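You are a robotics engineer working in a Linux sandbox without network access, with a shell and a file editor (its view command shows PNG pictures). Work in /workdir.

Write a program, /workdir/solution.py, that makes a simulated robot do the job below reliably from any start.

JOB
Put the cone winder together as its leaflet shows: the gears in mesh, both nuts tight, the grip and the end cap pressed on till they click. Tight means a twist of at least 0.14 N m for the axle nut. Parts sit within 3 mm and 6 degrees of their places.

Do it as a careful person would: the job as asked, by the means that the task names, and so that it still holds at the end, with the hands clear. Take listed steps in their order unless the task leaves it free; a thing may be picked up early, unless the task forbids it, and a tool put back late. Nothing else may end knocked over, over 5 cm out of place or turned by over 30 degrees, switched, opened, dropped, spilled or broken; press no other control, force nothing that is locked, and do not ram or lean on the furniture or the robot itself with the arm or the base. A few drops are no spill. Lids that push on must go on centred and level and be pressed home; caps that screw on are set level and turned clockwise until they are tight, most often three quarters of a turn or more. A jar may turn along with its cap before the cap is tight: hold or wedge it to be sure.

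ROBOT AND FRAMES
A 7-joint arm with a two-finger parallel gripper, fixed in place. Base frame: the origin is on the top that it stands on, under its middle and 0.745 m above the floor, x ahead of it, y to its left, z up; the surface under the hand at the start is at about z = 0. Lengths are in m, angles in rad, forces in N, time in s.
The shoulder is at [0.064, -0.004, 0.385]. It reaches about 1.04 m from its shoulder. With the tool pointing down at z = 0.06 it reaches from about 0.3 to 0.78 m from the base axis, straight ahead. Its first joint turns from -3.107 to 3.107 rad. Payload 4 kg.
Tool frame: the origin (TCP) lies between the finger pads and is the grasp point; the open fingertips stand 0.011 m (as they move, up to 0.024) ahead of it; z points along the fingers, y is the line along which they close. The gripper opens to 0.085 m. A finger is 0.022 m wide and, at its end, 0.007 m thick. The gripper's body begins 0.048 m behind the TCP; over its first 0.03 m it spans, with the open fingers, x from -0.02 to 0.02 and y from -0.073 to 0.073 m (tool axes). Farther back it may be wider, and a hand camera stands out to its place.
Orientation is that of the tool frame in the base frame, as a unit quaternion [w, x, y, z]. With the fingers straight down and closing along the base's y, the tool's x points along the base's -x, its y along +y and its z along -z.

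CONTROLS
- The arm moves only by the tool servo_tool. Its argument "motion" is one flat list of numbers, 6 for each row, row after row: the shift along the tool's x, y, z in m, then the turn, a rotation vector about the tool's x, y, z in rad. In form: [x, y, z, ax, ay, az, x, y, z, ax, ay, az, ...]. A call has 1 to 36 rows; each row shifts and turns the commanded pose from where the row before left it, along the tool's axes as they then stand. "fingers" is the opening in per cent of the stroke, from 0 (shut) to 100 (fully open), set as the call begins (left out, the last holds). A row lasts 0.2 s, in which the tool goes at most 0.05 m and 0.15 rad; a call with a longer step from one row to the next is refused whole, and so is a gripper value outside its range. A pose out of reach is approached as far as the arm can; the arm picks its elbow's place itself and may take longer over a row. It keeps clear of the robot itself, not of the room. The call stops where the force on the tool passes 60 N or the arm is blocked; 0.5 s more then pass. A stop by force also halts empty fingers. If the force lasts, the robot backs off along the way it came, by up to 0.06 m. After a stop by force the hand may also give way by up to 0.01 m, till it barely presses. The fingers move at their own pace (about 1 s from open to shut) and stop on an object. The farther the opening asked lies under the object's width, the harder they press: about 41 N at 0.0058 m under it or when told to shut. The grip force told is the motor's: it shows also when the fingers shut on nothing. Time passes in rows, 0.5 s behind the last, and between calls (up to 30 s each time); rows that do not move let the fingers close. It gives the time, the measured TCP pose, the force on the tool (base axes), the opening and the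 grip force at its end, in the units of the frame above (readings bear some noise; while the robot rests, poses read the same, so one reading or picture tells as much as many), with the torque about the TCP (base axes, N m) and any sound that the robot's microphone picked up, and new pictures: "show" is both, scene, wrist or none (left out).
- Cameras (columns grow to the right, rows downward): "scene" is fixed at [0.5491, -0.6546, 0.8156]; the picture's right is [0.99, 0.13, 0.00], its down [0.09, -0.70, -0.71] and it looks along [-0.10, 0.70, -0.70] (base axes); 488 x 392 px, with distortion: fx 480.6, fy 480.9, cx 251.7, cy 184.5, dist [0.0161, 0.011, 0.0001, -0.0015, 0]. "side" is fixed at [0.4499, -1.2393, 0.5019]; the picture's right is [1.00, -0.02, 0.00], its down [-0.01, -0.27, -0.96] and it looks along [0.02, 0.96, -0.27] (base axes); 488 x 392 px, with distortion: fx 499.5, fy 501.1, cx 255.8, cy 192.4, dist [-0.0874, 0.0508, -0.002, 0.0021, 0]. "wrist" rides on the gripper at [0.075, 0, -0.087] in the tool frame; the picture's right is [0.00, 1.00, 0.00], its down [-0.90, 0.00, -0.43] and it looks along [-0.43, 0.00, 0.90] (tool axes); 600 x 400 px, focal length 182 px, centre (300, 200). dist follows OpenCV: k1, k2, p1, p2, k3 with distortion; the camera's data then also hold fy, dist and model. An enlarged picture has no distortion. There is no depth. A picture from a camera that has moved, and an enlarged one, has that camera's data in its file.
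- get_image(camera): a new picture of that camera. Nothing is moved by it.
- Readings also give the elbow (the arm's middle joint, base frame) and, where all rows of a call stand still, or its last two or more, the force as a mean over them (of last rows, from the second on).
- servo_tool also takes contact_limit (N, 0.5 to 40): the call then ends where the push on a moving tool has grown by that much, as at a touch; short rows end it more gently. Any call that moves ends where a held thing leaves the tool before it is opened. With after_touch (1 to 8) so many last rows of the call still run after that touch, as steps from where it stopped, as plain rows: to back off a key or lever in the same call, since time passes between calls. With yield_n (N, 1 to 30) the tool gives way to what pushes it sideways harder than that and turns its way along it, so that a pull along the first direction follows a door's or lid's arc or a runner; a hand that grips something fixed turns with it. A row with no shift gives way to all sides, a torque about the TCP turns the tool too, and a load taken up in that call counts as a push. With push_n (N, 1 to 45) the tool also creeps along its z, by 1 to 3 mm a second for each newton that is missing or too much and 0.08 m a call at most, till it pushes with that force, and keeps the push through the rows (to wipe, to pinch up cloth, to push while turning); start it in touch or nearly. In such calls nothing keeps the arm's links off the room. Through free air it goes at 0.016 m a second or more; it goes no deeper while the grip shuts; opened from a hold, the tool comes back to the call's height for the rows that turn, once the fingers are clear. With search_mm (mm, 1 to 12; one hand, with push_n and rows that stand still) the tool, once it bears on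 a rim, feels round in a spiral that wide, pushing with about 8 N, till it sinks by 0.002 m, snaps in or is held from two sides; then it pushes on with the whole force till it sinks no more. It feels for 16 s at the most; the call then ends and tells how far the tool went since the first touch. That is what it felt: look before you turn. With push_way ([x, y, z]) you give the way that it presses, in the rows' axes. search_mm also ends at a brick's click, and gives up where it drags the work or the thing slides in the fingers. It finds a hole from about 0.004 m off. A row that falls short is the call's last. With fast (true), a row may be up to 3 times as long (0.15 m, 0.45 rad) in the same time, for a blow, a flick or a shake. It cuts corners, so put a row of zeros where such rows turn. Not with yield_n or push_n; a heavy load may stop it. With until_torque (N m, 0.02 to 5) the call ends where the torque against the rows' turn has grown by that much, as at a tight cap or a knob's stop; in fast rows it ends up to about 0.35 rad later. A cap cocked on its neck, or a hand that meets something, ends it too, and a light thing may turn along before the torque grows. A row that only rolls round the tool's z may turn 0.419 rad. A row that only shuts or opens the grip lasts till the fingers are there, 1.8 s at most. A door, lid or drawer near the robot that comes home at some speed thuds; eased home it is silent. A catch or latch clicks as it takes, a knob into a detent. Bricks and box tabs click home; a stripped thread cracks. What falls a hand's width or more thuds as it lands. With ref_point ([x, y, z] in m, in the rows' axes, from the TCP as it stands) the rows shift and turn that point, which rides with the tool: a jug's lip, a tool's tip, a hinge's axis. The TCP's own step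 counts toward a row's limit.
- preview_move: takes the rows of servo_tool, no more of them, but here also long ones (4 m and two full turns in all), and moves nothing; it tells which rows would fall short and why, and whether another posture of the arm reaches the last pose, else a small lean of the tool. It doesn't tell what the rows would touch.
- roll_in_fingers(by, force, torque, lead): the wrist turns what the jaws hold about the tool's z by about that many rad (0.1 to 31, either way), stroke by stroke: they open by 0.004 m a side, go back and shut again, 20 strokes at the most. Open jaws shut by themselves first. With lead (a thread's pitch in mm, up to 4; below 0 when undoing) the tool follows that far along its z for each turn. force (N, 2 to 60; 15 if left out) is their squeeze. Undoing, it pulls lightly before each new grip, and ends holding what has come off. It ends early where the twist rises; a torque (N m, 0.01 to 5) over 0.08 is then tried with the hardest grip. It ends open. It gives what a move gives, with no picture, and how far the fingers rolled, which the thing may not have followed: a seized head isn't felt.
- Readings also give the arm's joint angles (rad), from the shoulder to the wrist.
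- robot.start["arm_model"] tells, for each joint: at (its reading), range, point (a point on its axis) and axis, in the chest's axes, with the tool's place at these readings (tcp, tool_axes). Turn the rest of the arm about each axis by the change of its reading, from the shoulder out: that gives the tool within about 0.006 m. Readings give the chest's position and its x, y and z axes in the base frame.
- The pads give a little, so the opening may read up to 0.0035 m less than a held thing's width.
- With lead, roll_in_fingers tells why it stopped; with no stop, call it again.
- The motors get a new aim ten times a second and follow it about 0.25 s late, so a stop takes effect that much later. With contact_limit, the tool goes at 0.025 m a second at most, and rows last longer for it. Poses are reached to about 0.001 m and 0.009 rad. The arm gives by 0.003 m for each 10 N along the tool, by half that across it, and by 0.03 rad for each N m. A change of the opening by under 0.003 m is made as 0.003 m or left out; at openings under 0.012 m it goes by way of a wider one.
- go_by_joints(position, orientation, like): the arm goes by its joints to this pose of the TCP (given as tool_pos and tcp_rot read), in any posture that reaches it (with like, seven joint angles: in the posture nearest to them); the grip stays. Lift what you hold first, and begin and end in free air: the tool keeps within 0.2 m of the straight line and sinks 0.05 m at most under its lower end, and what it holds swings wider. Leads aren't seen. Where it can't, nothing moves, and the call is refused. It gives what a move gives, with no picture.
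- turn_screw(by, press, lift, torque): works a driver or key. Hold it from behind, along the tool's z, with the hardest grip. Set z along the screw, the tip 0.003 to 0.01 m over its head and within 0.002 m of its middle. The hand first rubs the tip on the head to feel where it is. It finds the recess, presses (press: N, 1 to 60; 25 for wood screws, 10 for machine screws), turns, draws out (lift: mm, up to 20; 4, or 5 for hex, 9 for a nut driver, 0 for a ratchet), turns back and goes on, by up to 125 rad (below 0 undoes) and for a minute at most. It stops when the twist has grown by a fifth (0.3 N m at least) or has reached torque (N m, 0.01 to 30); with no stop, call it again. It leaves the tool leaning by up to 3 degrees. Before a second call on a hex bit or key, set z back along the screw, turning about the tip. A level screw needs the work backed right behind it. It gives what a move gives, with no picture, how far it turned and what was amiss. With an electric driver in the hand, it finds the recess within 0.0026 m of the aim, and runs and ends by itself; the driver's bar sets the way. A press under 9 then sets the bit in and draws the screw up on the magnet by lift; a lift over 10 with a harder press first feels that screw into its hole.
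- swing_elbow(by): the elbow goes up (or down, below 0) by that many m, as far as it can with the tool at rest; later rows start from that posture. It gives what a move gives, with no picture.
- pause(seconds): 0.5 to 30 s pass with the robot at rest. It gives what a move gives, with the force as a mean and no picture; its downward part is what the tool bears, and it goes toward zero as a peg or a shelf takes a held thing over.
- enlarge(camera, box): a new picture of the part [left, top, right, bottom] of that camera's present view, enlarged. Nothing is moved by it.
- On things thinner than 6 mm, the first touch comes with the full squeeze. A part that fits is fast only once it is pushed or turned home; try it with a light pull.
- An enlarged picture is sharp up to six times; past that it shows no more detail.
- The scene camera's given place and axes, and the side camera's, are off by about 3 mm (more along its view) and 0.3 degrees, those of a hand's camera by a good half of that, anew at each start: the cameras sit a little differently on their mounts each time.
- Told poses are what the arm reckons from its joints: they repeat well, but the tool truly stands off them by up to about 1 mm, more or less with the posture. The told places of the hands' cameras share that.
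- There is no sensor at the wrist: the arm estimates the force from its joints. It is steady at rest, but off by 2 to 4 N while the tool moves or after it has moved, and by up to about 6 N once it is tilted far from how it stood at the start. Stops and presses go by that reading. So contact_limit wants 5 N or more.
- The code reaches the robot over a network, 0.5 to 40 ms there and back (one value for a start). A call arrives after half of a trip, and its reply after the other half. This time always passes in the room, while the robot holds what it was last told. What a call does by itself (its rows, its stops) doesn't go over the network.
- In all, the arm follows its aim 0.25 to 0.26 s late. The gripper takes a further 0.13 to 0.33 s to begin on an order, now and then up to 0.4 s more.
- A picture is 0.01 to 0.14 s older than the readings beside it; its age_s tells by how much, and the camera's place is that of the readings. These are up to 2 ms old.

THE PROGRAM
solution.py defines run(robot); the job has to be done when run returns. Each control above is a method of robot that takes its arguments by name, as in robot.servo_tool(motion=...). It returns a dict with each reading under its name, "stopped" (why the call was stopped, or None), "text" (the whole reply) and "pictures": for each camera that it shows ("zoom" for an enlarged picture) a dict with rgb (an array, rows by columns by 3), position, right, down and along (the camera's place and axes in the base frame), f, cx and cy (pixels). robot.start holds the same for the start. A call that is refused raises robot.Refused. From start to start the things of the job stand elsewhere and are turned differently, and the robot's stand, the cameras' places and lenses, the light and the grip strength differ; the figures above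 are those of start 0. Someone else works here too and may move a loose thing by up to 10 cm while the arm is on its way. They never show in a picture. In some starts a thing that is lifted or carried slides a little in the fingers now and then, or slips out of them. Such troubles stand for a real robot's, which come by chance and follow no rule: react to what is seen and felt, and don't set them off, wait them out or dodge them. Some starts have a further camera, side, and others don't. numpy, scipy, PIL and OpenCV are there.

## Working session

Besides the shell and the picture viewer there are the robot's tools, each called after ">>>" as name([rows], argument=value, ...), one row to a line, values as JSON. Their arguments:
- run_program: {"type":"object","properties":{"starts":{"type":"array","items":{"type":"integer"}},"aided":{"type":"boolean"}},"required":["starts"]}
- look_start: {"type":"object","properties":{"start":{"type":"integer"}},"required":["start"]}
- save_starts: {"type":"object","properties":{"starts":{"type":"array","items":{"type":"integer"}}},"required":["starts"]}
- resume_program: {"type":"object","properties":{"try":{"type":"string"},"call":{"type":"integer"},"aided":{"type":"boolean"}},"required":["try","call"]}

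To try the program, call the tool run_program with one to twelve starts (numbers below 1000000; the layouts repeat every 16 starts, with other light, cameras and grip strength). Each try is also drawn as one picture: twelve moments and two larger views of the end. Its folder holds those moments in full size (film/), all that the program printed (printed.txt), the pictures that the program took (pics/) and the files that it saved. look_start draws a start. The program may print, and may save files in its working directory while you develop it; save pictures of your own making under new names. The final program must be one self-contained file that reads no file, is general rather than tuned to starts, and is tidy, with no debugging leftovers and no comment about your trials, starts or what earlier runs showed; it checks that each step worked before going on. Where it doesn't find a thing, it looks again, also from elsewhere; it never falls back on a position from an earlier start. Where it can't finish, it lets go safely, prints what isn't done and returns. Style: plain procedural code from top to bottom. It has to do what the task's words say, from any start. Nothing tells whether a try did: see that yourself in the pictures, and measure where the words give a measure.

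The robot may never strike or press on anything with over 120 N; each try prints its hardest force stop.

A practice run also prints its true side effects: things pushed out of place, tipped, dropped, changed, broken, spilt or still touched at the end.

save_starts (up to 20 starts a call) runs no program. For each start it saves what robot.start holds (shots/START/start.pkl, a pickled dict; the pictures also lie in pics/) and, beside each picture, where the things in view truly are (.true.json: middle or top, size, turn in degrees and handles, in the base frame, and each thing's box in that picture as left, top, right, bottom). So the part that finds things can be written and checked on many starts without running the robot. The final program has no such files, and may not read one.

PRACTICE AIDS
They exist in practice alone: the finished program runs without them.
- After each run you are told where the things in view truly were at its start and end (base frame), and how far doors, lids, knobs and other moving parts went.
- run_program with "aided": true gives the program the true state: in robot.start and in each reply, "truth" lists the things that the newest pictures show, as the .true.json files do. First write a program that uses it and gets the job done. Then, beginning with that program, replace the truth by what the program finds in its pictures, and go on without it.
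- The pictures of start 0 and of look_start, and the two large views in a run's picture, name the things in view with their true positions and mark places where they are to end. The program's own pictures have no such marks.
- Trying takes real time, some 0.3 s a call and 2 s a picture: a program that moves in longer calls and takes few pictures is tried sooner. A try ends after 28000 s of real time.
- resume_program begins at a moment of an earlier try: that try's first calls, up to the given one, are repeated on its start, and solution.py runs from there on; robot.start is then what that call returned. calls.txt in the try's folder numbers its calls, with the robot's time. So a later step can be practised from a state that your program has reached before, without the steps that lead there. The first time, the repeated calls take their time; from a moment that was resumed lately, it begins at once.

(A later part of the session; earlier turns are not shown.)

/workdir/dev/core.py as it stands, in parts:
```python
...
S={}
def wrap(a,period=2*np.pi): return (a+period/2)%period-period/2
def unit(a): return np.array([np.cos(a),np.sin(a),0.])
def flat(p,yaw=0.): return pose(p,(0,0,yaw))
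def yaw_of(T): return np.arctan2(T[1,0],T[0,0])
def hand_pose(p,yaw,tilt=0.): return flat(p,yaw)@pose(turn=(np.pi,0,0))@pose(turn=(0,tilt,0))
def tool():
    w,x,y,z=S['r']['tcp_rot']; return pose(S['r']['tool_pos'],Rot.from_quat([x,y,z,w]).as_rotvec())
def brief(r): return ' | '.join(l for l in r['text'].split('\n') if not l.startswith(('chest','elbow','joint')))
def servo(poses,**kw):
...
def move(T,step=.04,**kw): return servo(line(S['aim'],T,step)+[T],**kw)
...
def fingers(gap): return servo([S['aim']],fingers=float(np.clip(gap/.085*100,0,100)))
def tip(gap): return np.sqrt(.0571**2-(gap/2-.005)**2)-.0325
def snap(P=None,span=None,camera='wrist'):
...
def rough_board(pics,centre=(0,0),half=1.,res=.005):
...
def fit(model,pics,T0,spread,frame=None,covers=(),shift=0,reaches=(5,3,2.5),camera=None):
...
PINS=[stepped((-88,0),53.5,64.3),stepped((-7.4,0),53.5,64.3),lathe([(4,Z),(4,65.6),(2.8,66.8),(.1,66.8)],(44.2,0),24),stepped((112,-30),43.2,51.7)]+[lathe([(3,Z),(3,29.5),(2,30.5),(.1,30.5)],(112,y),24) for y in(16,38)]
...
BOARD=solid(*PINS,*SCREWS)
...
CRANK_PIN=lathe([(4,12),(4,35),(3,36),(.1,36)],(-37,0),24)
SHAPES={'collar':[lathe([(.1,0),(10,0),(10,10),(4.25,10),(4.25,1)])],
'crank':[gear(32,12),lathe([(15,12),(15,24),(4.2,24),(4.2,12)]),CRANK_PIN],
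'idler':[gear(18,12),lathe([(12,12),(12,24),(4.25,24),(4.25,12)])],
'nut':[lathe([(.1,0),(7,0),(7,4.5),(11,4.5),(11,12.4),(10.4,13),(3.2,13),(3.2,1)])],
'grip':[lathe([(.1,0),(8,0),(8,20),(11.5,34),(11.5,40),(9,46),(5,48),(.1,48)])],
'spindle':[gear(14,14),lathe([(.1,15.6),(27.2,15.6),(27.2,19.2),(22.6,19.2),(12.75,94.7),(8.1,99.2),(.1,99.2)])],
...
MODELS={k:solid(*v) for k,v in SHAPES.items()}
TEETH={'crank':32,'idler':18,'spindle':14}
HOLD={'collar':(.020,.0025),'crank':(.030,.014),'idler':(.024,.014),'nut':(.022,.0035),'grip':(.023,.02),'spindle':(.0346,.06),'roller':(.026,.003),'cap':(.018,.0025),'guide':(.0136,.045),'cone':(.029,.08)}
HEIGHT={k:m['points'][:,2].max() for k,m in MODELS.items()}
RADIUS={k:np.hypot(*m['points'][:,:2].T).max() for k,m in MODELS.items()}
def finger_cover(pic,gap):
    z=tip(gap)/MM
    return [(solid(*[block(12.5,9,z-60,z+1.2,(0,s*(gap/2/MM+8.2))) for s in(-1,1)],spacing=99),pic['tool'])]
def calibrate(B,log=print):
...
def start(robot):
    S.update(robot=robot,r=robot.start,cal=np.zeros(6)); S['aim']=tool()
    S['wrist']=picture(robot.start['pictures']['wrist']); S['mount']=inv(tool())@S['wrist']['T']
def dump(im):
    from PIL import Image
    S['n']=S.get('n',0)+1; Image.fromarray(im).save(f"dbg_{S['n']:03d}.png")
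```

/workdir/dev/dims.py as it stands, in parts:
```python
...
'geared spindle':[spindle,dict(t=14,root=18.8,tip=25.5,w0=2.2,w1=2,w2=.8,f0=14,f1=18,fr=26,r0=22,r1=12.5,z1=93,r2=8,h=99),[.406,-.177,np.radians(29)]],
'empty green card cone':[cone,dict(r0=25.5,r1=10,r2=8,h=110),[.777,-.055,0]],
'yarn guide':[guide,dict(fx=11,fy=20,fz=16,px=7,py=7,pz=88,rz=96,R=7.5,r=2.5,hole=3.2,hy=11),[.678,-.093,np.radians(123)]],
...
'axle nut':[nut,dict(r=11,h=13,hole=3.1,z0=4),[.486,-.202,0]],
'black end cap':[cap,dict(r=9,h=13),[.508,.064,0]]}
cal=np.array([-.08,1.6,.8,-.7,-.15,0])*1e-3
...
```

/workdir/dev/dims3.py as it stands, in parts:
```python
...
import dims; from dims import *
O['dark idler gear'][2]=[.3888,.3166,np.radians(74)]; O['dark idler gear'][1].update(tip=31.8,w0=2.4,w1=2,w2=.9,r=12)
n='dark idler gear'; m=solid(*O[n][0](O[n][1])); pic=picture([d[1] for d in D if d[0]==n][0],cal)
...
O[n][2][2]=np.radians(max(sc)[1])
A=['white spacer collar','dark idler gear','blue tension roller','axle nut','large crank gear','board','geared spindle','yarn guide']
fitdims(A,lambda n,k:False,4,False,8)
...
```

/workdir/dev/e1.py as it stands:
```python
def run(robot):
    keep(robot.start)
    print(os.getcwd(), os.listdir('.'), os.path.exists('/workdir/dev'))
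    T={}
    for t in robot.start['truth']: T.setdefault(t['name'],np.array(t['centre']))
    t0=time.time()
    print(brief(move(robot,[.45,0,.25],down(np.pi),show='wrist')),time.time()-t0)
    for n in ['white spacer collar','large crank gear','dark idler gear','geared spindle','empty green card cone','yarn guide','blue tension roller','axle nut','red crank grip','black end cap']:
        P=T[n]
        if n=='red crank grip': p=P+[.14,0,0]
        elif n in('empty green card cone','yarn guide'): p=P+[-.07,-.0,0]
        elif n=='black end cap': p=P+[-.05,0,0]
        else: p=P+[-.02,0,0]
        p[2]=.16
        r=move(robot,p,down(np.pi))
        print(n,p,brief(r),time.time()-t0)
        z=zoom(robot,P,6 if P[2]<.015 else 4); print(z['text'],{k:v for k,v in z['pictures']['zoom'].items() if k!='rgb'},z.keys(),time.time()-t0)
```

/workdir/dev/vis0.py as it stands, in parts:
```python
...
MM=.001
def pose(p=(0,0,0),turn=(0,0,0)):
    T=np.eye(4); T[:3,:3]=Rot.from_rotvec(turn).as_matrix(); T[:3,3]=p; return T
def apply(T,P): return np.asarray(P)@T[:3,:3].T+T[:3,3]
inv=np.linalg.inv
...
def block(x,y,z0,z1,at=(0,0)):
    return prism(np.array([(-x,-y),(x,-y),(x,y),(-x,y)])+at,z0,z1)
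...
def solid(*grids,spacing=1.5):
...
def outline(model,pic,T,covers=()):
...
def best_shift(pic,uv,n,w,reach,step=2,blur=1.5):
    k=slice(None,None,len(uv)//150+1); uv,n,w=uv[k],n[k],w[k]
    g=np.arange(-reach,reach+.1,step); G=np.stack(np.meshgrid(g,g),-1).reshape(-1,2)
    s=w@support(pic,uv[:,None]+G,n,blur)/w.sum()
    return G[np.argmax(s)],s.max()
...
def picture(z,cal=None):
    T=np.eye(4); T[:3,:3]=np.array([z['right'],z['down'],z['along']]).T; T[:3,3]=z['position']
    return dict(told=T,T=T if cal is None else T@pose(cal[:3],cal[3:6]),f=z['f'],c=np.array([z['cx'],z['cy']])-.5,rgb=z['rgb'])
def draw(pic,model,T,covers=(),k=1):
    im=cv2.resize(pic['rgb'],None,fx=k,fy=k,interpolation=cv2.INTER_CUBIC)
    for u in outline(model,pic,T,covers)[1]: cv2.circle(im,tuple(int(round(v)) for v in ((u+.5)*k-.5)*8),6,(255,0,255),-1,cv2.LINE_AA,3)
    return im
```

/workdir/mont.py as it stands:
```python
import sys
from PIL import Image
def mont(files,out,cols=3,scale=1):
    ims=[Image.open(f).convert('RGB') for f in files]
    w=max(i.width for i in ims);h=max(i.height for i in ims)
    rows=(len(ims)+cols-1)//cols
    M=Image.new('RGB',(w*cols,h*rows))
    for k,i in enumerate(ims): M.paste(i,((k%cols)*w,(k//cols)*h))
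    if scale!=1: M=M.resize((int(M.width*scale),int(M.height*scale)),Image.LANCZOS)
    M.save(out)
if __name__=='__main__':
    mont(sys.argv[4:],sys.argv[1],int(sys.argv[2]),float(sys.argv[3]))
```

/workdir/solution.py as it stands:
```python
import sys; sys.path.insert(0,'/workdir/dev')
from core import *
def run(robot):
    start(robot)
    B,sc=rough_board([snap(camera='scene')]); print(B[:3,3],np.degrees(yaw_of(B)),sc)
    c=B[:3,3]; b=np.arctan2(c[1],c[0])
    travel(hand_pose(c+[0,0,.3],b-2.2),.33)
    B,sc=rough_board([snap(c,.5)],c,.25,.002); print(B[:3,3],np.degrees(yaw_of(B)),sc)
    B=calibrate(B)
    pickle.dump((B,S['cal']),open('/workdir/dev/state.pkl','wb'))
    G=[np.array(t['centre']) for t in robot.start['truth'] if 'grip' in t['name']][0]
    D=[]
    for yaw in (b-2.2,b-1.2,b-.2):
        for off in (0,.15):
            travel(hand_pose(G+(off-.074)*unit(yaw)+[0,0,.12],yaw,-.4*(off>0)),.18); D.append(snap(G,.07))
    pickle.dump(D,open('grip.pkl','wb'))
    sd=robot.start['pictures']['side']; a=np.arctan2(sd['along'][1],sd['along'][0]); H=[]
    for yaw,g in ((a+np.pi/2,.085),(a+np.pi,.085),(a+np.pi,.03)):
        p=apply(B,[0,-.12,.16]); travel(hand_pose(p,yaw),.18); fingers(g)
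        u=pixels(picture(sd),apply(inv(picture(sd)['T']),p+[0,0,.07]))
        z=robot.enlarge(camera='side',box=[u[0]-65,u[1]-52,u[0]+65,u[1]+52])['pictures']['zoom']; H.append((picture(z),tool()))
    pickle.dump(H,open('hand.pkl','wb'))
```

View /workdir/pics/a.png

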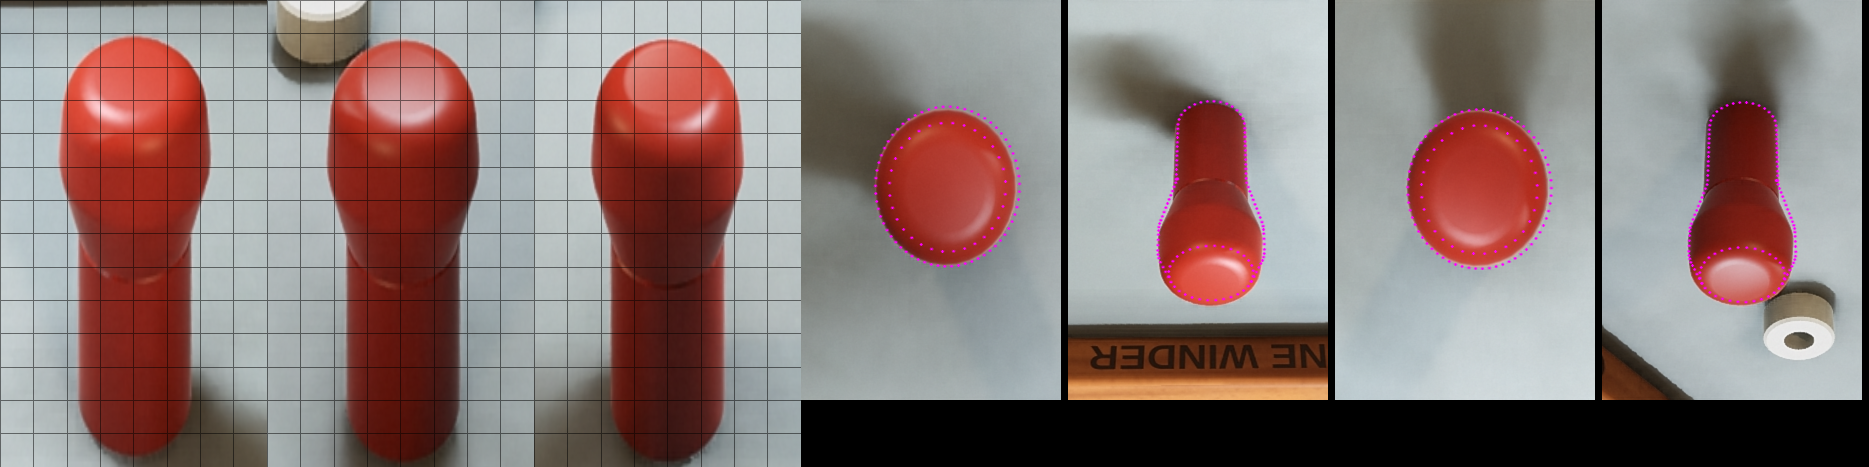

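View /workdir/pics/b.png

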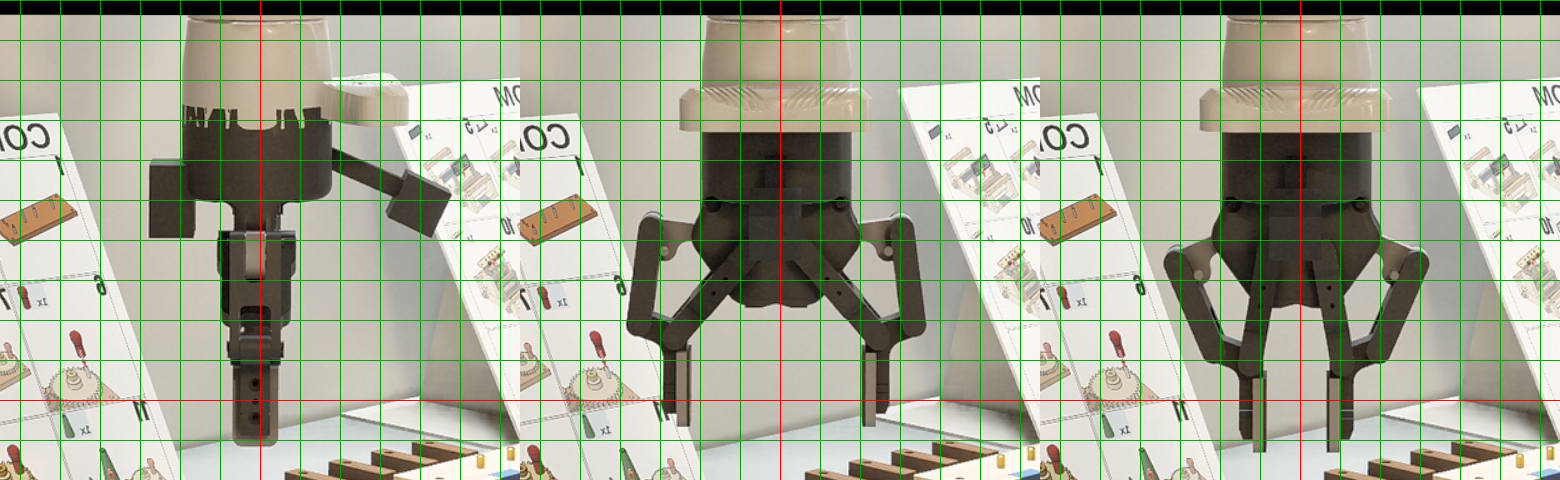

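```bash
cd /workdir; sed -i "s/^'grip':\[lathe.*/'grip':[lathe([(.1,0),(8.3,0),(8.3,24),(11.2,35.5),(11.2,38),(10.4,44),(9.2,46.7),(6.8,48),(.1,48)])],/" dev/core.py
cat > dev/act.py <<'EOF'
from core import *
from scipy.spatial import cKDTree
import core
AX=np.array([.06,0,0])
def coords(T):
    p=T[:3,3]-AX; b=np.arctan2(p[1],p[0]); yaw=np.arctan2(T[0,1],-T[1,1])
    return np.array([np.hypot(p[0],p[1]),b,p[2],wrap(yaw-b),np.arctan2(T[:3,2]@unit(yaw),-T[2,2])])
def travel(T,z=.2):
    a,b=coords(S['aim']),coords(T); z=max(z,b[2]); path=[]
    up=a.copy(); up[2]=max(z,a[2]); over=b.copy(); over[2]=z
    for u,v in ((a,up),(up,over),(over,b)):
        d=v-u; n=int(np.ceil(max(np.linalg.norm([d[0],d[1]*max(u[0],v[0]),d[2]])/.045,(abs(d[1]+d[3])+abs(d[4]))/.14)))
        for c in u+d*np.arange(1,n+1)[:,None]/max(n,1): path.append(hand_pose(AX+c[0]*unit(c[1])+[0,0,c[2]],c[1]+c[3],c[4]))
    return servo(path+[T,T])
core.travel=travel
def hand_points(g):
    t=tip(g); h=g/2
    side=np.array([(.011,h,t),(.011,h+.007,t),(.011,h+.013,t-.007),(.014,h+.014,t-.037),(.015,h+.033,t-.045),(.02,.066+g/12,-.07),(.02,.06+g/6,-.09)])
    side=np.concatenate([np.linspace(a,b,int(np.linalg.norm(b-a)/.005)+2) for a,b in zip(side,side[1:])])
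    P=[side*[k,s,1] for k in(-1,-.5,0,.5,1) for s in(-1,1)]
    for x0,x1,y,z in ((.04,.097,.015,-.08),(-.055,-.03,.02,-.08),(-.02,.02,.03,-.048),(.03,.075,.048,-.137)):
        P.append(np.array([(x,v,z) for x in np.arange(x0,x1+.004,.007) for v in np.linspace(-y,y,7)]))
    P.append(np.array([r*unit(a)+[0,0,z] for r,z in((.04,-.1),(.047,-.15),(.047,-.2),(.05,-.25),(.06,-.3)) for a in np.arange(0,6.28,.3)]))
    return np.concatenate(P)
def surface(grids,step=.004):
    P=[]
    for V in grids:
        W=np.roll(V,-1,1)
        for a,b,c,d in np.stack([V[:-1],W[:-1],V[1:],W[1:]],2).reshape(-1,4,3):
            u=np.arange(0,1,min(1,step/max(np.linalg.norm(b-a),np.linalg.norm(d-c),1e-6)))[:,None,None]; v=np.arange(0,1,min(1,step/max(np.linalg.norm(c-a),1e-6)))[:,None]
            P.append(((a+(b-a)*u)*(1-v)+(c+(d-c)*u)*v).reshape(-1,3))
    P=np.concatenate(P); return P[np.unique(np.round(P/step*1.5),axis=0,return_index=True)[1]]
SKIN={k:surface(v) for k,v in SHAPES.items()}
BOARD_SKIN=surface([block(150,60,0,18),*PINS])
LEAF_SKIN=np.array([(x,.146+t*.135,t*.265) for x in np.arange(-.21,.211,.006) for t in np.linspace(0,1,50)])
def obstacles(but=None):
    return cKDTree(np.concatenate([apply(S['B'],BOARD_SKIN),apply(S['B'],LEAF_SKIN)]+[apply(p['T'],SKIN[p['kind']]) for p in S['parts'] if p is not but]))
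def in_reach(T):
    d=np.linalg.norm(apply(T,[0,0,-.3095])-[.06,0,.385]); return .262<d<.715 and abs(coords(T)[3])<2.8
def grasp_pose(kind,T,yaw,tilt=0.):
    w,z=HOLD[kind]
    return hand_pose(T[:3,3]+[0,0,z+.004*np.cos(tilt)+.011*abs(np.sin(tilt))*(z<.02)],yaw,tilt)@pose((0,0,.004-tip(w)))
def raised(T,dz): return pose((0,0,dz))@T
def plan(part,T,yaws=None,tilts=(0,),want=None):
    kind=part['kind']; tree=obstacles(part); H=hand_points(HOLD[kind][0]+.014); best=None
    if yaws is None: yaws=yaw_of(T)+np.arange(4)*np.pi/2 if kind=='guide' else np.radians(np.arange(0,360,5))
    for tilt in tilts:
        for yaw in yaws:
            G=grasp_pose(kind,T,yaw,tilt)
            if not(in_reach(G) and in_reach(raised(G,.08))): continue
            P=apply(G,H); room=tree.query(P,distance_upper_bound=.05)[0].min()
            if kind=='crank': room=min(room,.004+np.linalg.norm((P[P[:,2]<T[2,3]+.042]-apply(T,[-.037,0,0]))[:,:2],axis=1).min())
            v=min(room,.02)*100+min(room,.006)*500-.2*abs(wrap(yaw-(yaw_of(S['B'])-np.pi/2 if want is None else want)))-3*abs(tilt)
            if best is None or v>best[0]: best=(v,G,yaw,tilt,room)
    return best and best[1:]
def spin_search(kind,pic,T,covers=(),shift=10):
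    m=MODELS[kind]; n=TEETH.get(kind)
    turns=np.arange(8)/8*2*np.pi/n if n else np.arange(18)*np.pi/18
    T=max((T@flat((0,0,0),a) for a in turns),key=lambda U:best_shift(pic,*outline(m,pic,U,covers)[1:],shift)[1])
    return T
PIN=solid(CRANK_PIN)
def look_part(part,search=True):
    kind=part['kind']; T=part['T']; m=MODELS[kind]
    pic=snap(T[:3,3]+[0,0,HEIGHT[kind]/2],max(2*RADIUS[kind],HEIGHT[kind]*.6)+.025); cov=finger_cover(pic,pic['gap'])
    turns=kind in TEETH or kind=='guide'
    if turns and search: T=spin_search(kind,pic,T,cov,20)
    T,sc,_=fit(m,[pic],T,[.005,.005,0,0,0,.1*turns],covers=cov,shift=24)
    if kind=='crank' and search:
        T=max((T@flat((0,0,0),k*np.pi/16) for k in range(32)),key=lambda U:best_shift(pic,*outline(PIN,pic,U)[1:],1,1,1.2)[1])
    dump(draw(pic,m,T,cov)); print(' look',kind,np.round(T[:3,3],4),round(np.degrees(yaw_of(T)),1),round(sc,2)); part['T']=T; return sc
def look_held(part):
    kind=part['kind']; m=MODELS[kind]; T=tool()@part['held']; w=HOLD[kind][0]
    pic=snap(T[:3,3]+[0,0,HEIGHT[kind]/2.5],max(2*RADIUS[kind],HEIGHT[kind]*.6)+.025); cov=finger_cover(pic,w)
    F=tool()@pose((0,0,tip(w)-.005))
    T,sc,_=fit(m,[pic],T,[.001,.001,.0005,.003,.02,.03*(kind in TEETH or kind=='guide')],F,cov,shift=10)
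    H=inv(tool())@T; D=inv(part['held'])@H
    print(' held',kind,np.round(H[:3,3]*1e3,2),'change',np.round((H-part['held'])[:3,3]*1e3,2),np.round(np.degrees(Rot.from_matrix(H[:3,:3]@part['held'][:3,:3].T).as_rotvec()),2),round(sc,2))
    dump(draw(pic,m,T,cov)); part['held']=H; return sc
def pick(part,yaws=None):
    kind=part['kind']; w=HOLD[kind][0]
    G,yaw,tilt,room=plan(part,part['T'],tilts=(0,-.2,.2,-.35,.35,-.5,.5,-.62,.62))
    fingers(w+.014); lift=max(.05,HEIGHT[kind]-HOLD[kind][1]+.025)
    travel(raised(G,lift),.21); look_part(part)
    G,yaw,tilt,room=plan(part,part['T'],yaws(part) if yaws else None,(tilt,),yaw); print(' grasp',kind,np.round([yaw,tilt,room],3))
    travel(raised(G,lift),0)
    move(raised(G,.02)); r=move(G,.005,contact_limit=12)
    r=fingers(w-(.003 if kind=='cone' else .007)); print(' shut',brief(r))
    part['held']=inv(tool())@part['T']; part['held'][1,3]=0
    move(raised(S['aim'],.06),.02); look_held(part)
    return tilt
def look_pin(at,top):
    P=apply(S['B'],[at[0]*MM,at[1]*MM,top*MM-.005]); pic=snap(P,.05)
    cov=finger_cover(pic,pic['gap'])+[(MODELS[p['kind']],p['T'] if 'held' not in p else tool()@p['held']) for p in S['parts'] if np.linalg.norm((p['T'][:3,3]-P)[:2])<.1 or 'held' in p]
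    T,sc,_=fit(BOARD,[pic],S['B'],[.001,.001,.0003,0,0,0],covers=cov,shift=6)
    print(' pin',np.round((T-S['B'])[:3,3]*1e3,2),round(sc,2)); dump(draw(pic,BOARD,T,cov)); return T
def put(part,at,seat,top,turn=None,base=None,off=(0,0),release=True):
    kind=part['kind']; w=HOLD[kind][0]
    def goal(B): return B@flat((at[0]*MM+off[0]*MM,at[1]*MM+off[1]*MM,seat*MM),turn or 0)
    T=goal(S['B']); own=yaw_of(inv(hand_pose((0,0,0),0))@flat((0,0,0),0)) 
    rel=yaw_of(hand_pose((0,0,0),0)@part['held'])
    n=TEETH.get(kind,2) if kind!='crank' else 1
    yaws=None if turn is None else yaw_of(T)-rel+np.arange(n)*2*np.pi/n
    G,yaw,_,room=plan(part,T,yaws); print(' place',kind,np.round([yaw,room],3))
    def aim(B): return flat(goal(B)[:3,3],yaw+rel)@inv(part['held'])
    up=(top-seat)*MM
    travel(raised(aim(S['B']),up+.012)@pose((-RADIUS[kind]-.02,0,0)),.21+HOLD[kind][1]*.5)
    B=look_pin(at,top) if base is None else S['B']
    G=aim(B); move(raised(G,up+.012)); move(raised(G,up+.003))
    S['v']=1
    r=move(raised(G,.0),.004,contact_limit=8); left=(tool()-G)[2,3]; print(' left',round(left*1e3,1))
    if left>.002:
        r=servo([S['aim']]*2,push_n=10,search_mm=3); left=(tool()-G)[2,3]; print(' left',round(left*1e3,1))
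    S['v']=0
    if release: let_go(part)
    return G
def let_go(part):
    part['T']=tool()@part.pop('held'); fingers(HOLD[part['kind']][0]+.012); move(raised(S['aim'],.07))
KIND={'white spacer collar':'collar','large crank gear':'crank','dark idler gear':'idler','geared spindle':'spindle','empty green card cone':'cone','yarn guide':'guide','blue tension roller':'roller','axle nut':'nut','red crank grip':'grip','black end cap':'cap'}
def truth_parts(robot):
    return [dict(kind=KIND[t['name']],T=flat((*t['centre'][:2],0),np.radians(t['yaw']))) for t in robot.start['truth'] if t['name'] in KIND]
EOF
cat > dev/e5.py <<'EOF'
import sys; sys.path.insert(0,'/workdir/dev')
from act import *
def run(robot):
    start(robot); S['parts']=truth_parts(robot)
    B,sc=rough_board([snap(camera='scene')])
    c=B[:3,3]; b=np.arctan2(c[1],c[0])
    travel(hand_pose(c+[0,0,.3],b-2.2),.33)
    B,sc=rough_board([snap(c,.5)],c,.25,.002)
    S['B']=B=calibrate(B)
    def get(kind,yaws=None):
        part=max((p for p in S['parts'] if p['kind']==kind and not p.get('done')),key=lambda p:p['T'][0,3]); part['done']=1
        print('==',kind,S['r']['clock'])
        if pick(part,yaws)!=0:
            G=flat((.48,.02,0),yaw_of(tool()@part['held']))@inv(part['held']); travel(raised(G,.02)); move(raised(G,-.001),.004,contact_limit=8); let_go(part); part['T']=flat((.48,.02,0),yaw_of(part['T'])); pick(part,yaws)
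        return part
    for x,top in((-88,64.3),(-7.4,64.3),(44.2,66.8)): put(get('collar'),(x,0),18,top)
    put(get('crank',lambda p:yaw_of(p['T'])+np.radians(np.r_[-50:51:5,130:231:5])),(-88,0),28,64.3,0.)
    put(get('idler'),(-7.4,0),28,64.3,np.pi/18)
    pickle.dump({k:S[k] for k in('B','cal','parts','aim','mount')},open('/workdir/dev/state.pkl','wb'))
    snap(apply(B,[-.03,0,.04]),.15)
EOF
cp dev/e5.py solution.py
```

```text
(no output)
```

>>> run_program(starts=[7], aided=true)

```text
start 7: the program ran to its end; ended at 193 s after 113 calls; force stops 0; side effects: none; picture: runs/008_start7/film.png
truly, at the start (base frame, m): white spacer collar middle [0.319, 0.14, 0.005], turned -73.0 degrees; white spacer collar middle [0.187, 0.093, 0.005], turned 147.0 degrees; white spacer collar middle [0.373, 0.204, 0.005], turned 67.0 degrees; large crank gear middle [0.198, 0.316, 0.018], turned -5.0 degrees; dark idler gear middle [0.165, 0.438, 0.012], turned -10.0 degrees; geared spindle middle [0.584, 0.07, 0.05], turned 136.0 degrees; empty green card cone middle [0.632, 0.245, 0.055], turned 58.0 degrees; yarn guide middle [0.646, 0.421, 0.053], turned -101.0 degrees; blue tension roller middle [0.433, 0.082, 0.012], turned -156.0 degrees; axle nut middle [0.312, 0.413, 0.007], turned -29.0 degrees; axle nut middle [0.566, 0.173, 0.007], turned 127.0 degrees; red crank grip middle [0.442, 0.178, 0.024], turned 144.0 degrees; black end cap middle [0.381, 0.111, 0.007], turned 61.0 degrees; shaft lever middle [0.087, 0.5, 0.006], turned 0.0 degrees; shaft lever middle [0.043, 0.5, 0.006], turned 0.0 degrees; cone winder leaflet middle [0.435, 0.564, 0.133], turned 0.0 degrees
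truly, at the end (base frame, m): white spacer collar middle [0.428, 0.32, 0.023], turned -43.0 degrees; white spacer collar middle [0.164, 0.032, 0.005], turned 143.0 degrees; white spacer collar middle [0.347, 0.32, 0.023], turned 53.0 degrees; large crank gear middle [0.347, 0.32, 0.046], turned 0.0 degrees; dark idler gear middle [0.329, 0.434, 0.012], turned 177.0 degrees; geared spindle middle [0.584, 0.07, 0.05], turned 136.0 degrees; empty green card cone middle [0.632, 0.245, 0.055], turned 58.0 degrees; yarn guide middle [0.646, 0.421, 0.053], turned -101.0 degrees; blue tension roller middle [0.433, 0.082, 0.012], turned -156.0 degrees; axle nut middle [0.311, 0.413, 0.007], turned -28.0 degrees; axle nut middle [0.566, 0.173, 0.007], turned 127.0 degrees; red crank grip middle [0.442, 0.178, 0.024], turned 144.0 degrees; black end cap middle [0.381, 0.111, 0.007], turned 61.0 degrees; cone winder leaflet middle [0.435, 0.564, 0.133], turned 0.0 degrees; shaft lever middle [0.087, 0.5, 0.006], turned 0.0 degrees; shaft lever middle [0.043, 0.5, 0.006], turned 0.0 degrees
0.001, 0.708, -0.706, 0.001] | wrist_force: [0.4, -0.1, -0.8] | mean force: [0.36, -0.11, -0.76] | moment: [0.26, 0.16, -0.35] | finger_gap: 0.0129 | gripper_force: 0.1
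 held collar [-0.16  0.25 26.  ] change [0.04 0.25 0.  ] [-0.   -0.01  0.  ] 0.01
 place collar [4.276e+00 4.000e-03]
 pin [0.56 0.62 0.05] 0.73
    [-0.7 -0.1 -0.4] clock: 127.7 | tool_pos: [0.4785, 0.3211, 0.0436] | tcp_rot: [-0.003, -0.537, 0.843, -0.001] | wrist_force: [-0.3, 1.0, 4.0] | moment: [0.03, 0.13, -0.14] | finger_gap: 0.0129 | gripper_force: 0.1
 left -0.4
== crank 130.0
 look crank [0.1973 0.317  0.    ] -4.8 0.66
 grasp crank [-0.782  0.     0.021]
 shut clock: 142.2 | tool_pos: [0.1969, 0.3168, 0.0371] | tcp_rot: [0.001, 0.924, -0.383, 0.0] | wrist_force: [0.1, 1.5, 1.6] | mean force: [-0.02, 1.24, 1.84] | moment: [-0.13, 0.1, -0.13] | finger_gap: 0.0289 | gripper_force: 37.1
 held crank [-2.000e-02 -6.900e-01  3.704e+01] change [-0.1  -0.69 -0.06] [ 0.02 -0.05  1.96] 0.7
 place crank [-0.668  0.018]
 pin [0.1  0.44 0.03] 0.74
    [-0.5 -0.3  0. ] clock: 151.8 | tool_pos: [0.3455, 0.3205, 0.0651] | tcp_rot: [-0.001, 0.944, -0.329, -0.001] | wrist_force: [-0.2, 0.8, 0.0] | moment: [0.06, -0.17, -0.24] | finger_gap: 0.0289 | gripper_force: 36.8
 left 0.0
== idler 154.3
 look idler [0.1641 0.4394 0.    ] -0.3 0.73
 grasp idler [4.887 0.    0.033]
 shut clock: 165.4 | tool_pos: [0.1637, 0.4389, 0.0386] | tcp_rot: [0.001, 0.765, -0.644, -0.001] | wrist_force: [-0.8, -0.5, -1.1] | mean force: [-0.74, -0.53, -1.09] | moment: [0.17, -0.12, -0.37] | finger_gap: 0.0228 | gripper_force: 37.8
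 held idler [-0.64  0.17 38.76] change [-0.27  0.17  0.16] [ 0.01  0.06 -1.09] 0.69
 place idler [3.298 0.015]
 pin [ 0.21  1.01 -0.05] 0.7
    [-39.7  56.3 125.2] clock: 176.4 | tool_pos: [0.379, 0.3887, 0.2163] | tcp_rot: [0.0, 0.621, 0.784, 0.001] | wrist_force: [0.5, -1.7, -0.7] | moment: [0.23, 0.08, -0.28] | finger_gap: 0.0228 | gripper_force: 38.0 | out of reach, approached as far as the arm can: row 1 (row 1: joint 6, 7 at its end (1 is at the shoulder); short by 0.004 m and 0.035 rad)
 left 149.6
    [  0.9  -1.6 -78. ] clock: 188.9 | tool_pos: [0.3799, 0.3871, 0.1383] | tcp_rot: [0.0, 0.625, 0.781, 0.0] | wrist_force: [1.0, -0.1, -0.2] | mean force: [0.65, -0.38, -0.06] | moment: [0.31, -0.01, -0.36] | finger_gap: 0.0228 | gripper_force: 37.7 | out of reach, approached as far as the arm can: row 2 (row 2: joint 7 at its end (1 is at the shoulder); short by 0.0 m and 0.0 rad)
 left 71.6
```

```bash
cd /workdir; sed -E 's/\| (tcp_rot|mean force|moment)[^|]*//g' runs/008_start7/printed.txt | head -32 | cut -c1-220; python3 mont.py pics/a.png 5 .66 runs/008_start7/dbg_*.png
```

```text
board [0.4343 0.3208 0.    ] -0.03 0.57 cal [-0.02  1.09  2.28  1.35 -3.61 -1.57]
== collar 22.4
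 look collar [0.3723 0.2056 0.    ] 67.0 0.8
 grasp collar [4.974 0.    0.022]
 shut clock: 42.3 | tool_pos: [0.3713, 0.2055, 0.0268] | wrist_force: [-0.6, -1.2, 0.6] | finger_gap: 0.0194 | gripper_force: 38.4
 held collar [-0.35  0.04 26.74] change [-0.52  0.04 -0.06] [ 0.   -1.14  0.  ] 0.43
 place collar [4.712e+00 4.000e-03]
 pin [-0.13  0.1   0.06] 0.63
    [-0.9  0.7 34.6] clock: 51.4 | tool_pos: [0.3453, 0.3218, 0.0794] | wrist_force: [0.4, 0.7, 2.4] | finger_gap: 0.0194 | gripper_force: 38.9 | stopped in row 6: the force on the tool changed by as much as was asked; t
 left 34.6
    [  1.    0.  -34.7] clock: 55.6 | tool_pos: [0.3463, 0.3218, 0.0447] | wrist_force: [0.3, -0.9, 2.8] | finger_gap: 0.0194 | gripper_force: 39.2 | the tool went since the first touch: [0.0007, -0.0003, -0.0346] | stop
 left -0.1
== collar 57.9
 look collar [0.3186 0.1417 0.    ] -73.0 0.77
 grasp collar [4.712 0.    0.029]
 shut clock: 70.0 | tool_pos: [0.3187, 0.1423, 0.0268] | wrist_force: [-1.3, -0.7, 0.4] | finger_gap: 0.0201 | gripper_force: 39.1
 held collar [ 0.1   0.45 26.87] change [-0.4   0.45  0.06] [-0.01 -1.17  0.  ] 0.4
 place collar [5.236e+00 4.000e-03]
 pin [0.06 0.71 0.02] 0.65
    [-1.1  0.6  0.2] clock: 81.5 | tool_pos: [0.4259, 0.323, 0.0451] | wrist_force: [-0.7, -1.4, -0.7] | finger_gap: 0.0201 | gripper_force: 39.0
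 left 0.2
== collar 83.8
 look collar [0.184  0.0923 0.    ] 147.0 0.08
 grasp collar [4.189 0.35    inf]
 shut clock: 94.9 | tool_pos: [0.1872, 0.0984, 0.0286] | wrist_force: [-2.6, -1.4, 1.0] | finger_gap: 0.0129 | gripper_force: 0.1
 held collar [-3.34 -1.44 29.28] change [ 0.04 -1.44  0.05] [-0.  0. -0.] 0.11
 look collar [0.478  0.0237 0.    ] 147.1 0.0
 grasp collar [4.712 0.    0.033]
 shut clock: 116.3 | tool_pos: [0.4772, 0.0236, 0.026] | wrist_force: [0.4, -0.1, -0.8] | finger_gap: 0.0129 | gripper_force: 0.1
 held collar [-0.16  0.25 26.  ] change [0.04 0.25 0.  ] [-0.   -0.01  0.  ] 0.01
 place collar [4.276e+00 4.000e-03]
 pin [0.56 0.62 0.05] 0.73
```

View /workdir/pics/a.png

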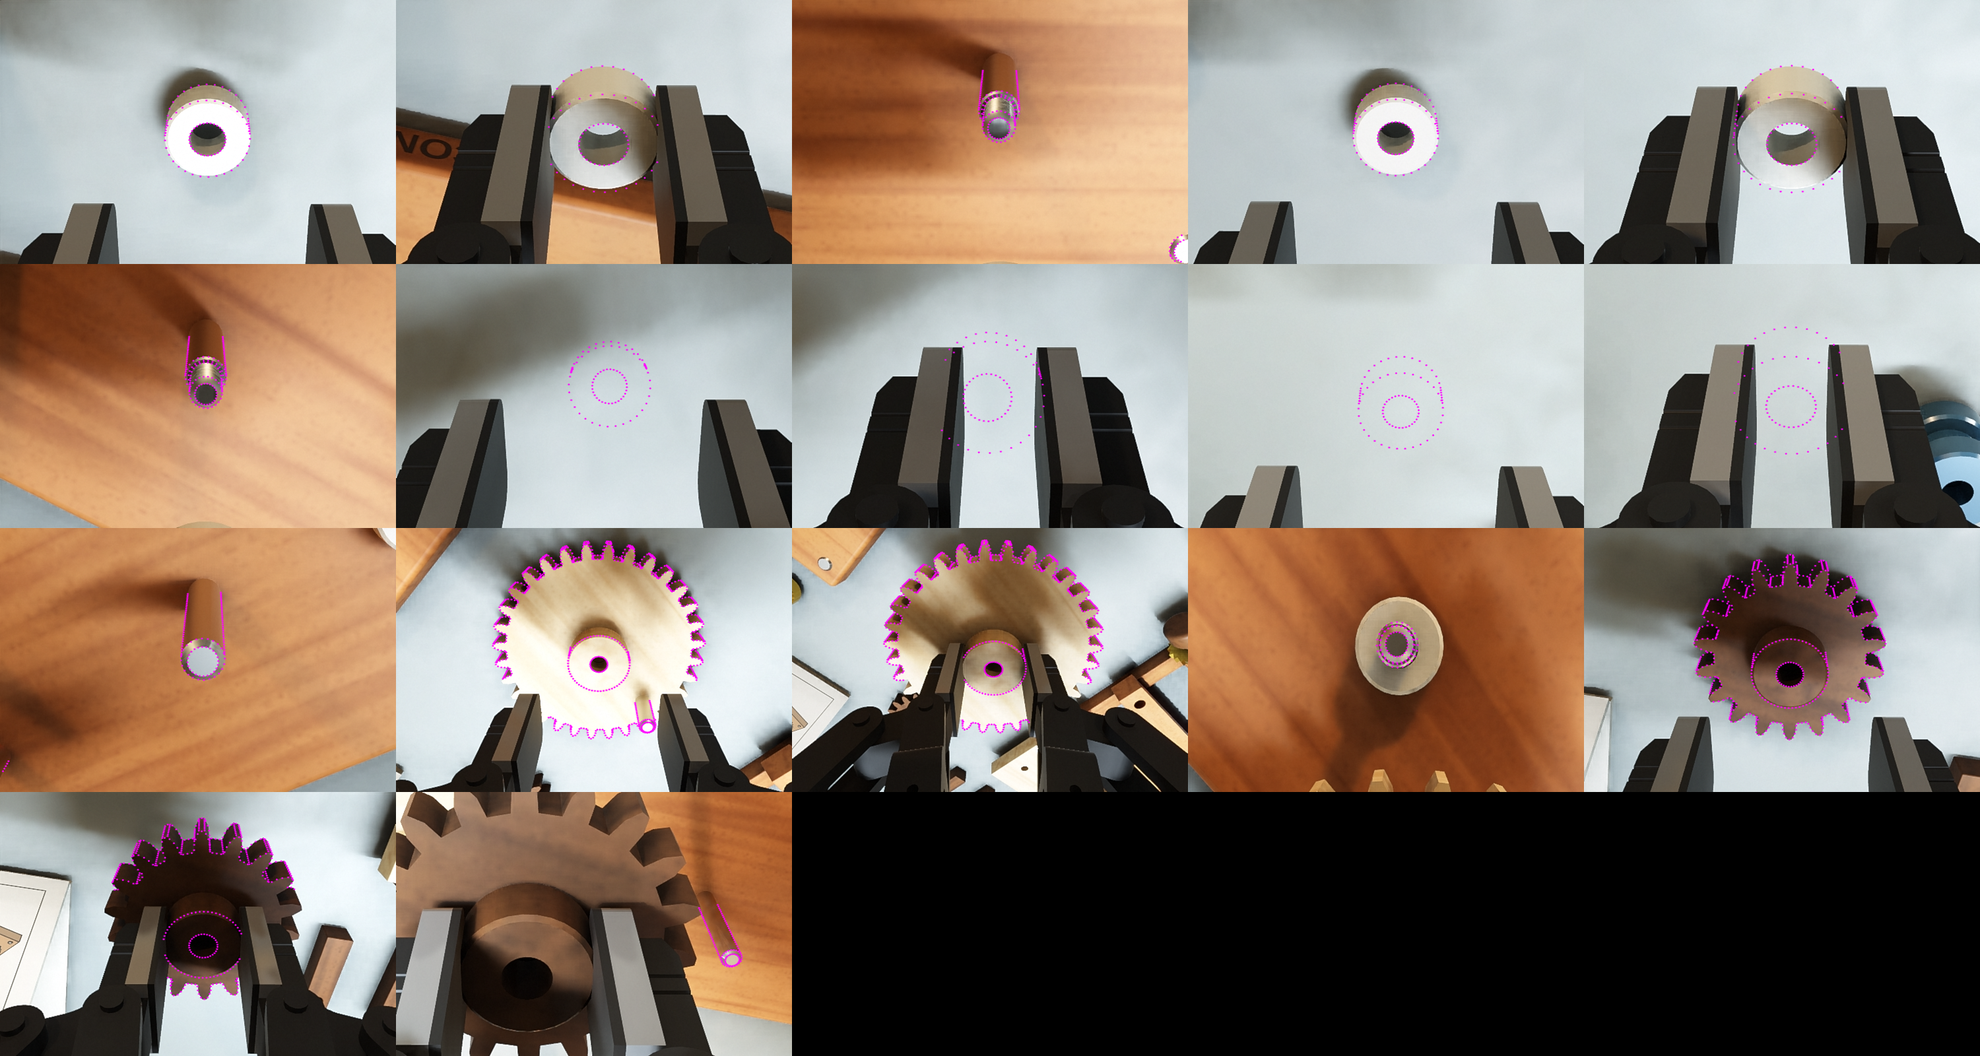

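```bash
cd /workdir; sed -n '1,3p;98,113p' runs/008_start7/calls.txt | cut -c1-200; cat > solution.py <<'EOF'
import sys; sys.path.insert(0,'/workdir/dev')
from act import *
def run(robot):
    start(robot); print(robot.start['joint angles'],robot.start['elbow'],coords(tool()))
    a=coords(tool())
    for j in np.arange(a[3],2.9,.6):
        r=travel(hand_pose((.45,.33,.2),np.arctan2(.33,.39)+j)); print(round(j,2),r['joint angles'],r['elbow'],r['stopped'])
    for j in np.arange(2.8,-2.9,-.8):
        r=travel(hand_pose((.45,.33,.2),np.arctan2(.33,.39)+j)); print(round(j,2),r['joint angles'],r['elbow'],r['stopped'])
    r=robot.swing_elbow(by=.3); print(r['text'])
    t=r['clock']
    q=Rot.from_matrix(tool()[:3,:3]).as_quat()
    r=robot.go_by_joints(position=r['tool_pos'],orientation=r['tcp_rot'],like=[.7,.6,0,1.7,0,.8,-2.8]); print(r['text'])
EOF
```

```text
1 0.1 s enlarge
2 8.7 s servo_tool
3 9.7 s servo_tool
98 159.2 s enlarge
99 160.8 s servo_tool
100 161.7 s servo_tool
101 163.5 s servo_tool
102 165.4 s servo_tool
103 166.7 s servo_tool
104 166.8 s enlarge
105 173.8 s servo_tool
106 173.8 s enlarge
107 174.9 s servo_tool
108 175.6 s servo_tool
109 176.4 s servo_tool
110 188.9 s servo_tool
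111 190.8 s servo_tool
112 192.8 s servo_tool
113 192.8 s enlarge
```

>>> resume_program(try="008_start7", call=104)

```text
start 7: the program crashed; ended at 167 s after 0 calls; force stops 0; side effects: cw idler is still touched; picture: runs/009_start7/film.png
truly, at the start (base frame, m): white spacer collar middle [0.319, 0.14, 0.005], turned -73.0 degrees; white spacer collar middle [0.187, 0.093, 0.005], turned 147.0 degrees; white spacer collar middle [0.373, 0.204, 0.005], turned 67.0 degrees; large crank gear middle [0.198, 0.316, 0.018], turned -5.0 degrees; dark idler gear middle [0.165, 0.438, 0.012], turned -10.0 degrees; geared spindle middle [0.584, 0.07, 0.05], turned 136.0 degrees; empty green card cone middle [0.632, 0.245, 0.055], turned 58.0 degrees; yarn guide middle [0.646, 0.421, 0.053], turned -101.0 degrees; blue tension roller middle [0.433, 0.082, 0.012], turned -156.0 degrees; axle nut middle [0.312, 0.413, 0.007], turned -29.0 degrees; axle nut middle [0.566, 0.173, 0.007], turned 127.0 degrees; red crank grip middle [0.442, 0.178, 0.024], turned 144.0 degrees; black end cap middle [0.381, 0.111, 0.007], turned 61.0 degrees; shaft lever middle [0.087, 0.5, 0.006], turned 0.0 degrees; shaft lever middle [0.043, 0.5, 0.006], turned 0.0 degrees; cone winder leaflet middle [0.435, 0.564, 0.133], turned 0.0 degrees
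truly, at the end (base frame, m): white spacer collar middle [0.428, 0.32, 0.023], turned -43.0 degrees; white spacer collar middle [0.164, 0.032, 0.005], turned 143.0 degrees; white spacer collar middle [0.347, 0.32, 0.023], turned 53.0 degrees; large crank gear middle [0.347, 0.32, 0.046], turned 0.0 degrees; dark idler gear middle [0.164, 0.438, 0.072], turned -9.0 degrees; geared spindle middle [0.584, 0.07, 0.05], turned 136.0 degrees; empty green card cone middle [0.632, 0.245, 0.055], turned 58.0 degrees; yarn guide middle [0.646, 0.421, 0.053], turned -101.0 degrees; blue tension roller middle [0.433, 0.082, 0.012], turned -156.0 degrees; axle nut middle [0.312, 0.413, 0.007], turned -29.0 degrees; axle nut middle [0.566, 0.173, 0.007], turned 127.0 degrees; red crank grip middle [0.442, 0.178, 0.024], turned 144.0 degrees; black end cap middle [0.381, 0.111, 0.007], turned 61.0 degrees; shaft lever middle [0.087, 0.5, 0.006], turned 0.0 degrees; shaft lever middle [0.043, 0.5, 0.006], turned 0.0 degrees; shaft lever middle [-0.001, 0.5, 0.006], turned 0.0 degrees
Traceback (most recent call last):
  File "solution.py", line 4, in run
    start(robot); print(robot.start['joint angles'],robot.start['elbow'],coords(tool()))
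    ~~~~~^^^^^^^
  File "/workdir/dev/core.py", line 136, in start
    S['wrist']=picture(robot.start['pictures']['wrist']); S['mount']=inv(tool())@S['wrist']['T']
                       ~~~~~~~~~~~~~~~~~~~~~~~^^^^^^^^^
KeyError: 'wrist'
```

```bash
cd /workdir; python3 - <<'EOF'
s=open('dev/core.py').read()
s=s.replace("""    S.update(robot=robot,r=robot.start,cal=np.zeros(6)); S['aim']=tool()
    S['wrist']=picture(robot.start['pictures']['wrist']);""","""    r=robot.servo_tool(motion=[0]*6,show='wrist')
    S.update(robot=robot,r=r,cal=np.zeros(6)); S['aim']=tool()
    S['wrist']=picture(r['pictures']['wrist']);""")
open('dev/core.py','w').write(s)
s=open('solution.py').read().replace("robot.start[","S['r'][");open('solution.py','w').write(s)
EOF
```

```text
(no output)
```

>>> resume_program(try="008_start7", call=104)

```text
start 7: the program crashed; ended at 204 s after 21 calls; force stops 0; side effects: cw idler is still touched; picture: runs/010_start7/film.png
truly, at the start (base frame, m): white spacer collar middle [0.319, 0.14, 0.005], turned -73.0 degrees; white spacer collar middle [0.187, 0.093, 0.005], turned 147.0 degrees; white spacer collar middle [0.373, 0.204, 0.005], turned 67.0 degrees; large crank gear middle [0.198, 0.316, 0.018], turned -5.0 degrees; dark idler gear middle [0.165, 0.438, 0.012], turned -10.0 degrees; geared spindle middle [0.584, 0.07, 0.05], turned 136.0 degrees; empty green card cone middle [0.632, 0.245, 0.055], turned 58.0 degrees; yarn guide middle [0.646, 0.421, 0.053], turned -101.0 degrees; blue tension roller middle [0.433, 0.082, 0.012], turned -156.0 degrees; axle nut middle [0.312, 0.413, 0.007], turned -29.0 degrees; axle nut middle [0.566, 0.173, 0.007], turned 127.0 degrees; red crank grip middle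 [0.442, 0.178, 0.024], turned 144.0 degrees; black end cap middle [0.381, 0.111, 0.007], turned 61.0 degrees; shaft lever middle [0.087, 0.5, 0.006], turned 0.0 degrees; shaft lever middle [0.043, 0.5, 0.006], turned 0.0 degrees; cone winder leaflet middle [0.435, 0.564, 0.133], turned 0.0 degrees
truly, at the end (base frame, m): white spacer collar middle [0.428, 0.32, 0.023], turned -43.0 degrees; white spacer collar middle [0.164, 0.032, 0.005], turned 143.0 degrees; large crank gear middle [0.347, 0.32, 0.046], turned 0.0 degrees; dark idler gear middle [0.448, 0.331, 0.174], turned -158.0 degrees; geared spindle middle [0.584, 0.07, 0.05], turned 136.0 degrees; empty green card cone middle [0.632, 0.245, 0.055], turned 58.0 degrees; yarn guide middle [0.646, 0.421, 0.053], turned -101.0 degrees; blue tension roller middle [0.433, 0.082, 0.012], turned -156.0 degrees; axle nut middle [0.312, 0.413, 0.007], turned -29.0 degrees; axle nut middle [0.566, 0.173, 0.007], turned 127.0 degrees; red crank grip middle [0.442, 0.178, 0.024], turned 144.0 degrees; black end cap middle [0.381, 0.111, 0.007], turned 61.0 degrees; cone winder leaflet middle [0.435, 0.564, 0.133], turned 0.0 degrees; dark swift arm middle [0.79, 0.365, 0.01], turned 90.0 degrees; shaft lever middle [0.087, 0.5, 0.006], turned 0.0 degrees; pale swift arm middle [0.85, 0.365, 0.01], turned 90.0 degrees
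037, 0.468] [0.3659, 0.0699, 0.6649] None
-1.54 [0.188, 0.915, -0.949, 1.546, -2.34, -1.107, 0.981] [0.3861, 0.0538, 0.6459] None
-0.94 [0.143, 0.979, -1.075, 1.543, -2.234, -1.18, 1.51] [0.4039, 0.0411, 0.6239] None
-0.34 [0.112, 1.042, -1.187, 1.543, -2.142, -1.255, 2.051] [0.4187, 0.031, 0.602] None
0.26 [0.089, 1.103, -1.283, 1.541, -2.065, -1.325, 2.606] [0.4321, 0.024, 0.58] None
0.86 [0.084, 1.421, -1.726, 1.538, -1.719, -1.73, 3.063] [0.4748, 0.022, 0.4542] None
1.46 [0.131, 1.571, -1.939, 1.543, -1.56, -1.941, 3.063] [0.4791, 0.0409, 0.391] None
2.06 [0.166, 1.641, -2.047, 1.546, -1.482, -2.046, 3.06] [0.477, 0.055, 0.3611] None
2.66 [0.166, 1.639, -2.047, 1.546, -1.482, -2.044, 3.06] [0.477, 0.0548, 0.3621] None
2.8 [0.166, 1.639, -2.047, 1.546, -1.482, -2.044, 3.06] [0.477, 0.0548, 0.3621] None
2.0 [0.08, 1.393, -1.688, 1.546, -1.744, -1.693, 2.293] [0.4729, 0.0211, 0.4659] None
1.2 [0.073, 1.346, -1.625, 1.55, -1.789, -1.63, 1.504] [0.468, 0.018, 0.4849] None
0.4 [0.07, 1.297, -1.562, 1.548, -1.84, -1.571, 0.721] [0.463, 0.016, 0.5051] None
-0.4 [0.07, 1.239, -1.482, 1.548, -1.902, -1.492, -0.047] [0.4559, 0.0162, 0.5282] None
-1.2 [0.077, 1.171, -1.386, 1.545, -1.979, -1.412, -0.815] [0.445, 0.0189, 0.554] None
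-2.0 [0.094, 1.093, -1.271, 1.55, -2.068, -1.316, -1.566] [0.4301, 0.025, 0.584] None
-2.8 [0.127, 1.009, -1.136, 1.55, -2.178, -1.216, -2.3] [0.4111, 0.036, 0.6141] None
clock: 203.7
tool_pos: [0.4492, 0.3301, 0.2006]
tcp_rot: [0.002, 0.418, 0.909, 0.001]
wrist_force: [1.0, 0.2, 0.1]
moment: [0.11, 0.18, -0.26]
finger_gap: 0.0228
gripper_force: 37.6
joint angles: [0.637, 0.693, -0.108, 1.571, -3.046, -0.88, -1.644]
elbow: [0.279, 0.155, 0.709]
out of reach, approached as far as the arm can: row 1
chest position: [0.0, -0.0001, 0.3848]
chest axes: [[1.0, 0.0, 0.0], [0.0, 1.0, 0.0], [0.0, 0.0, 1.0]]
Traceback (most recent call last):
  File "solution.py", line 13, in run
    r=robot.go_by_joints(position=r['tool_pos'],orientation=r['tcp_rot'],like=[.7,.6,0,1.7,0,.8,-2.8]); print(r['text'])
Refused: it found no way there; nothing moved
```

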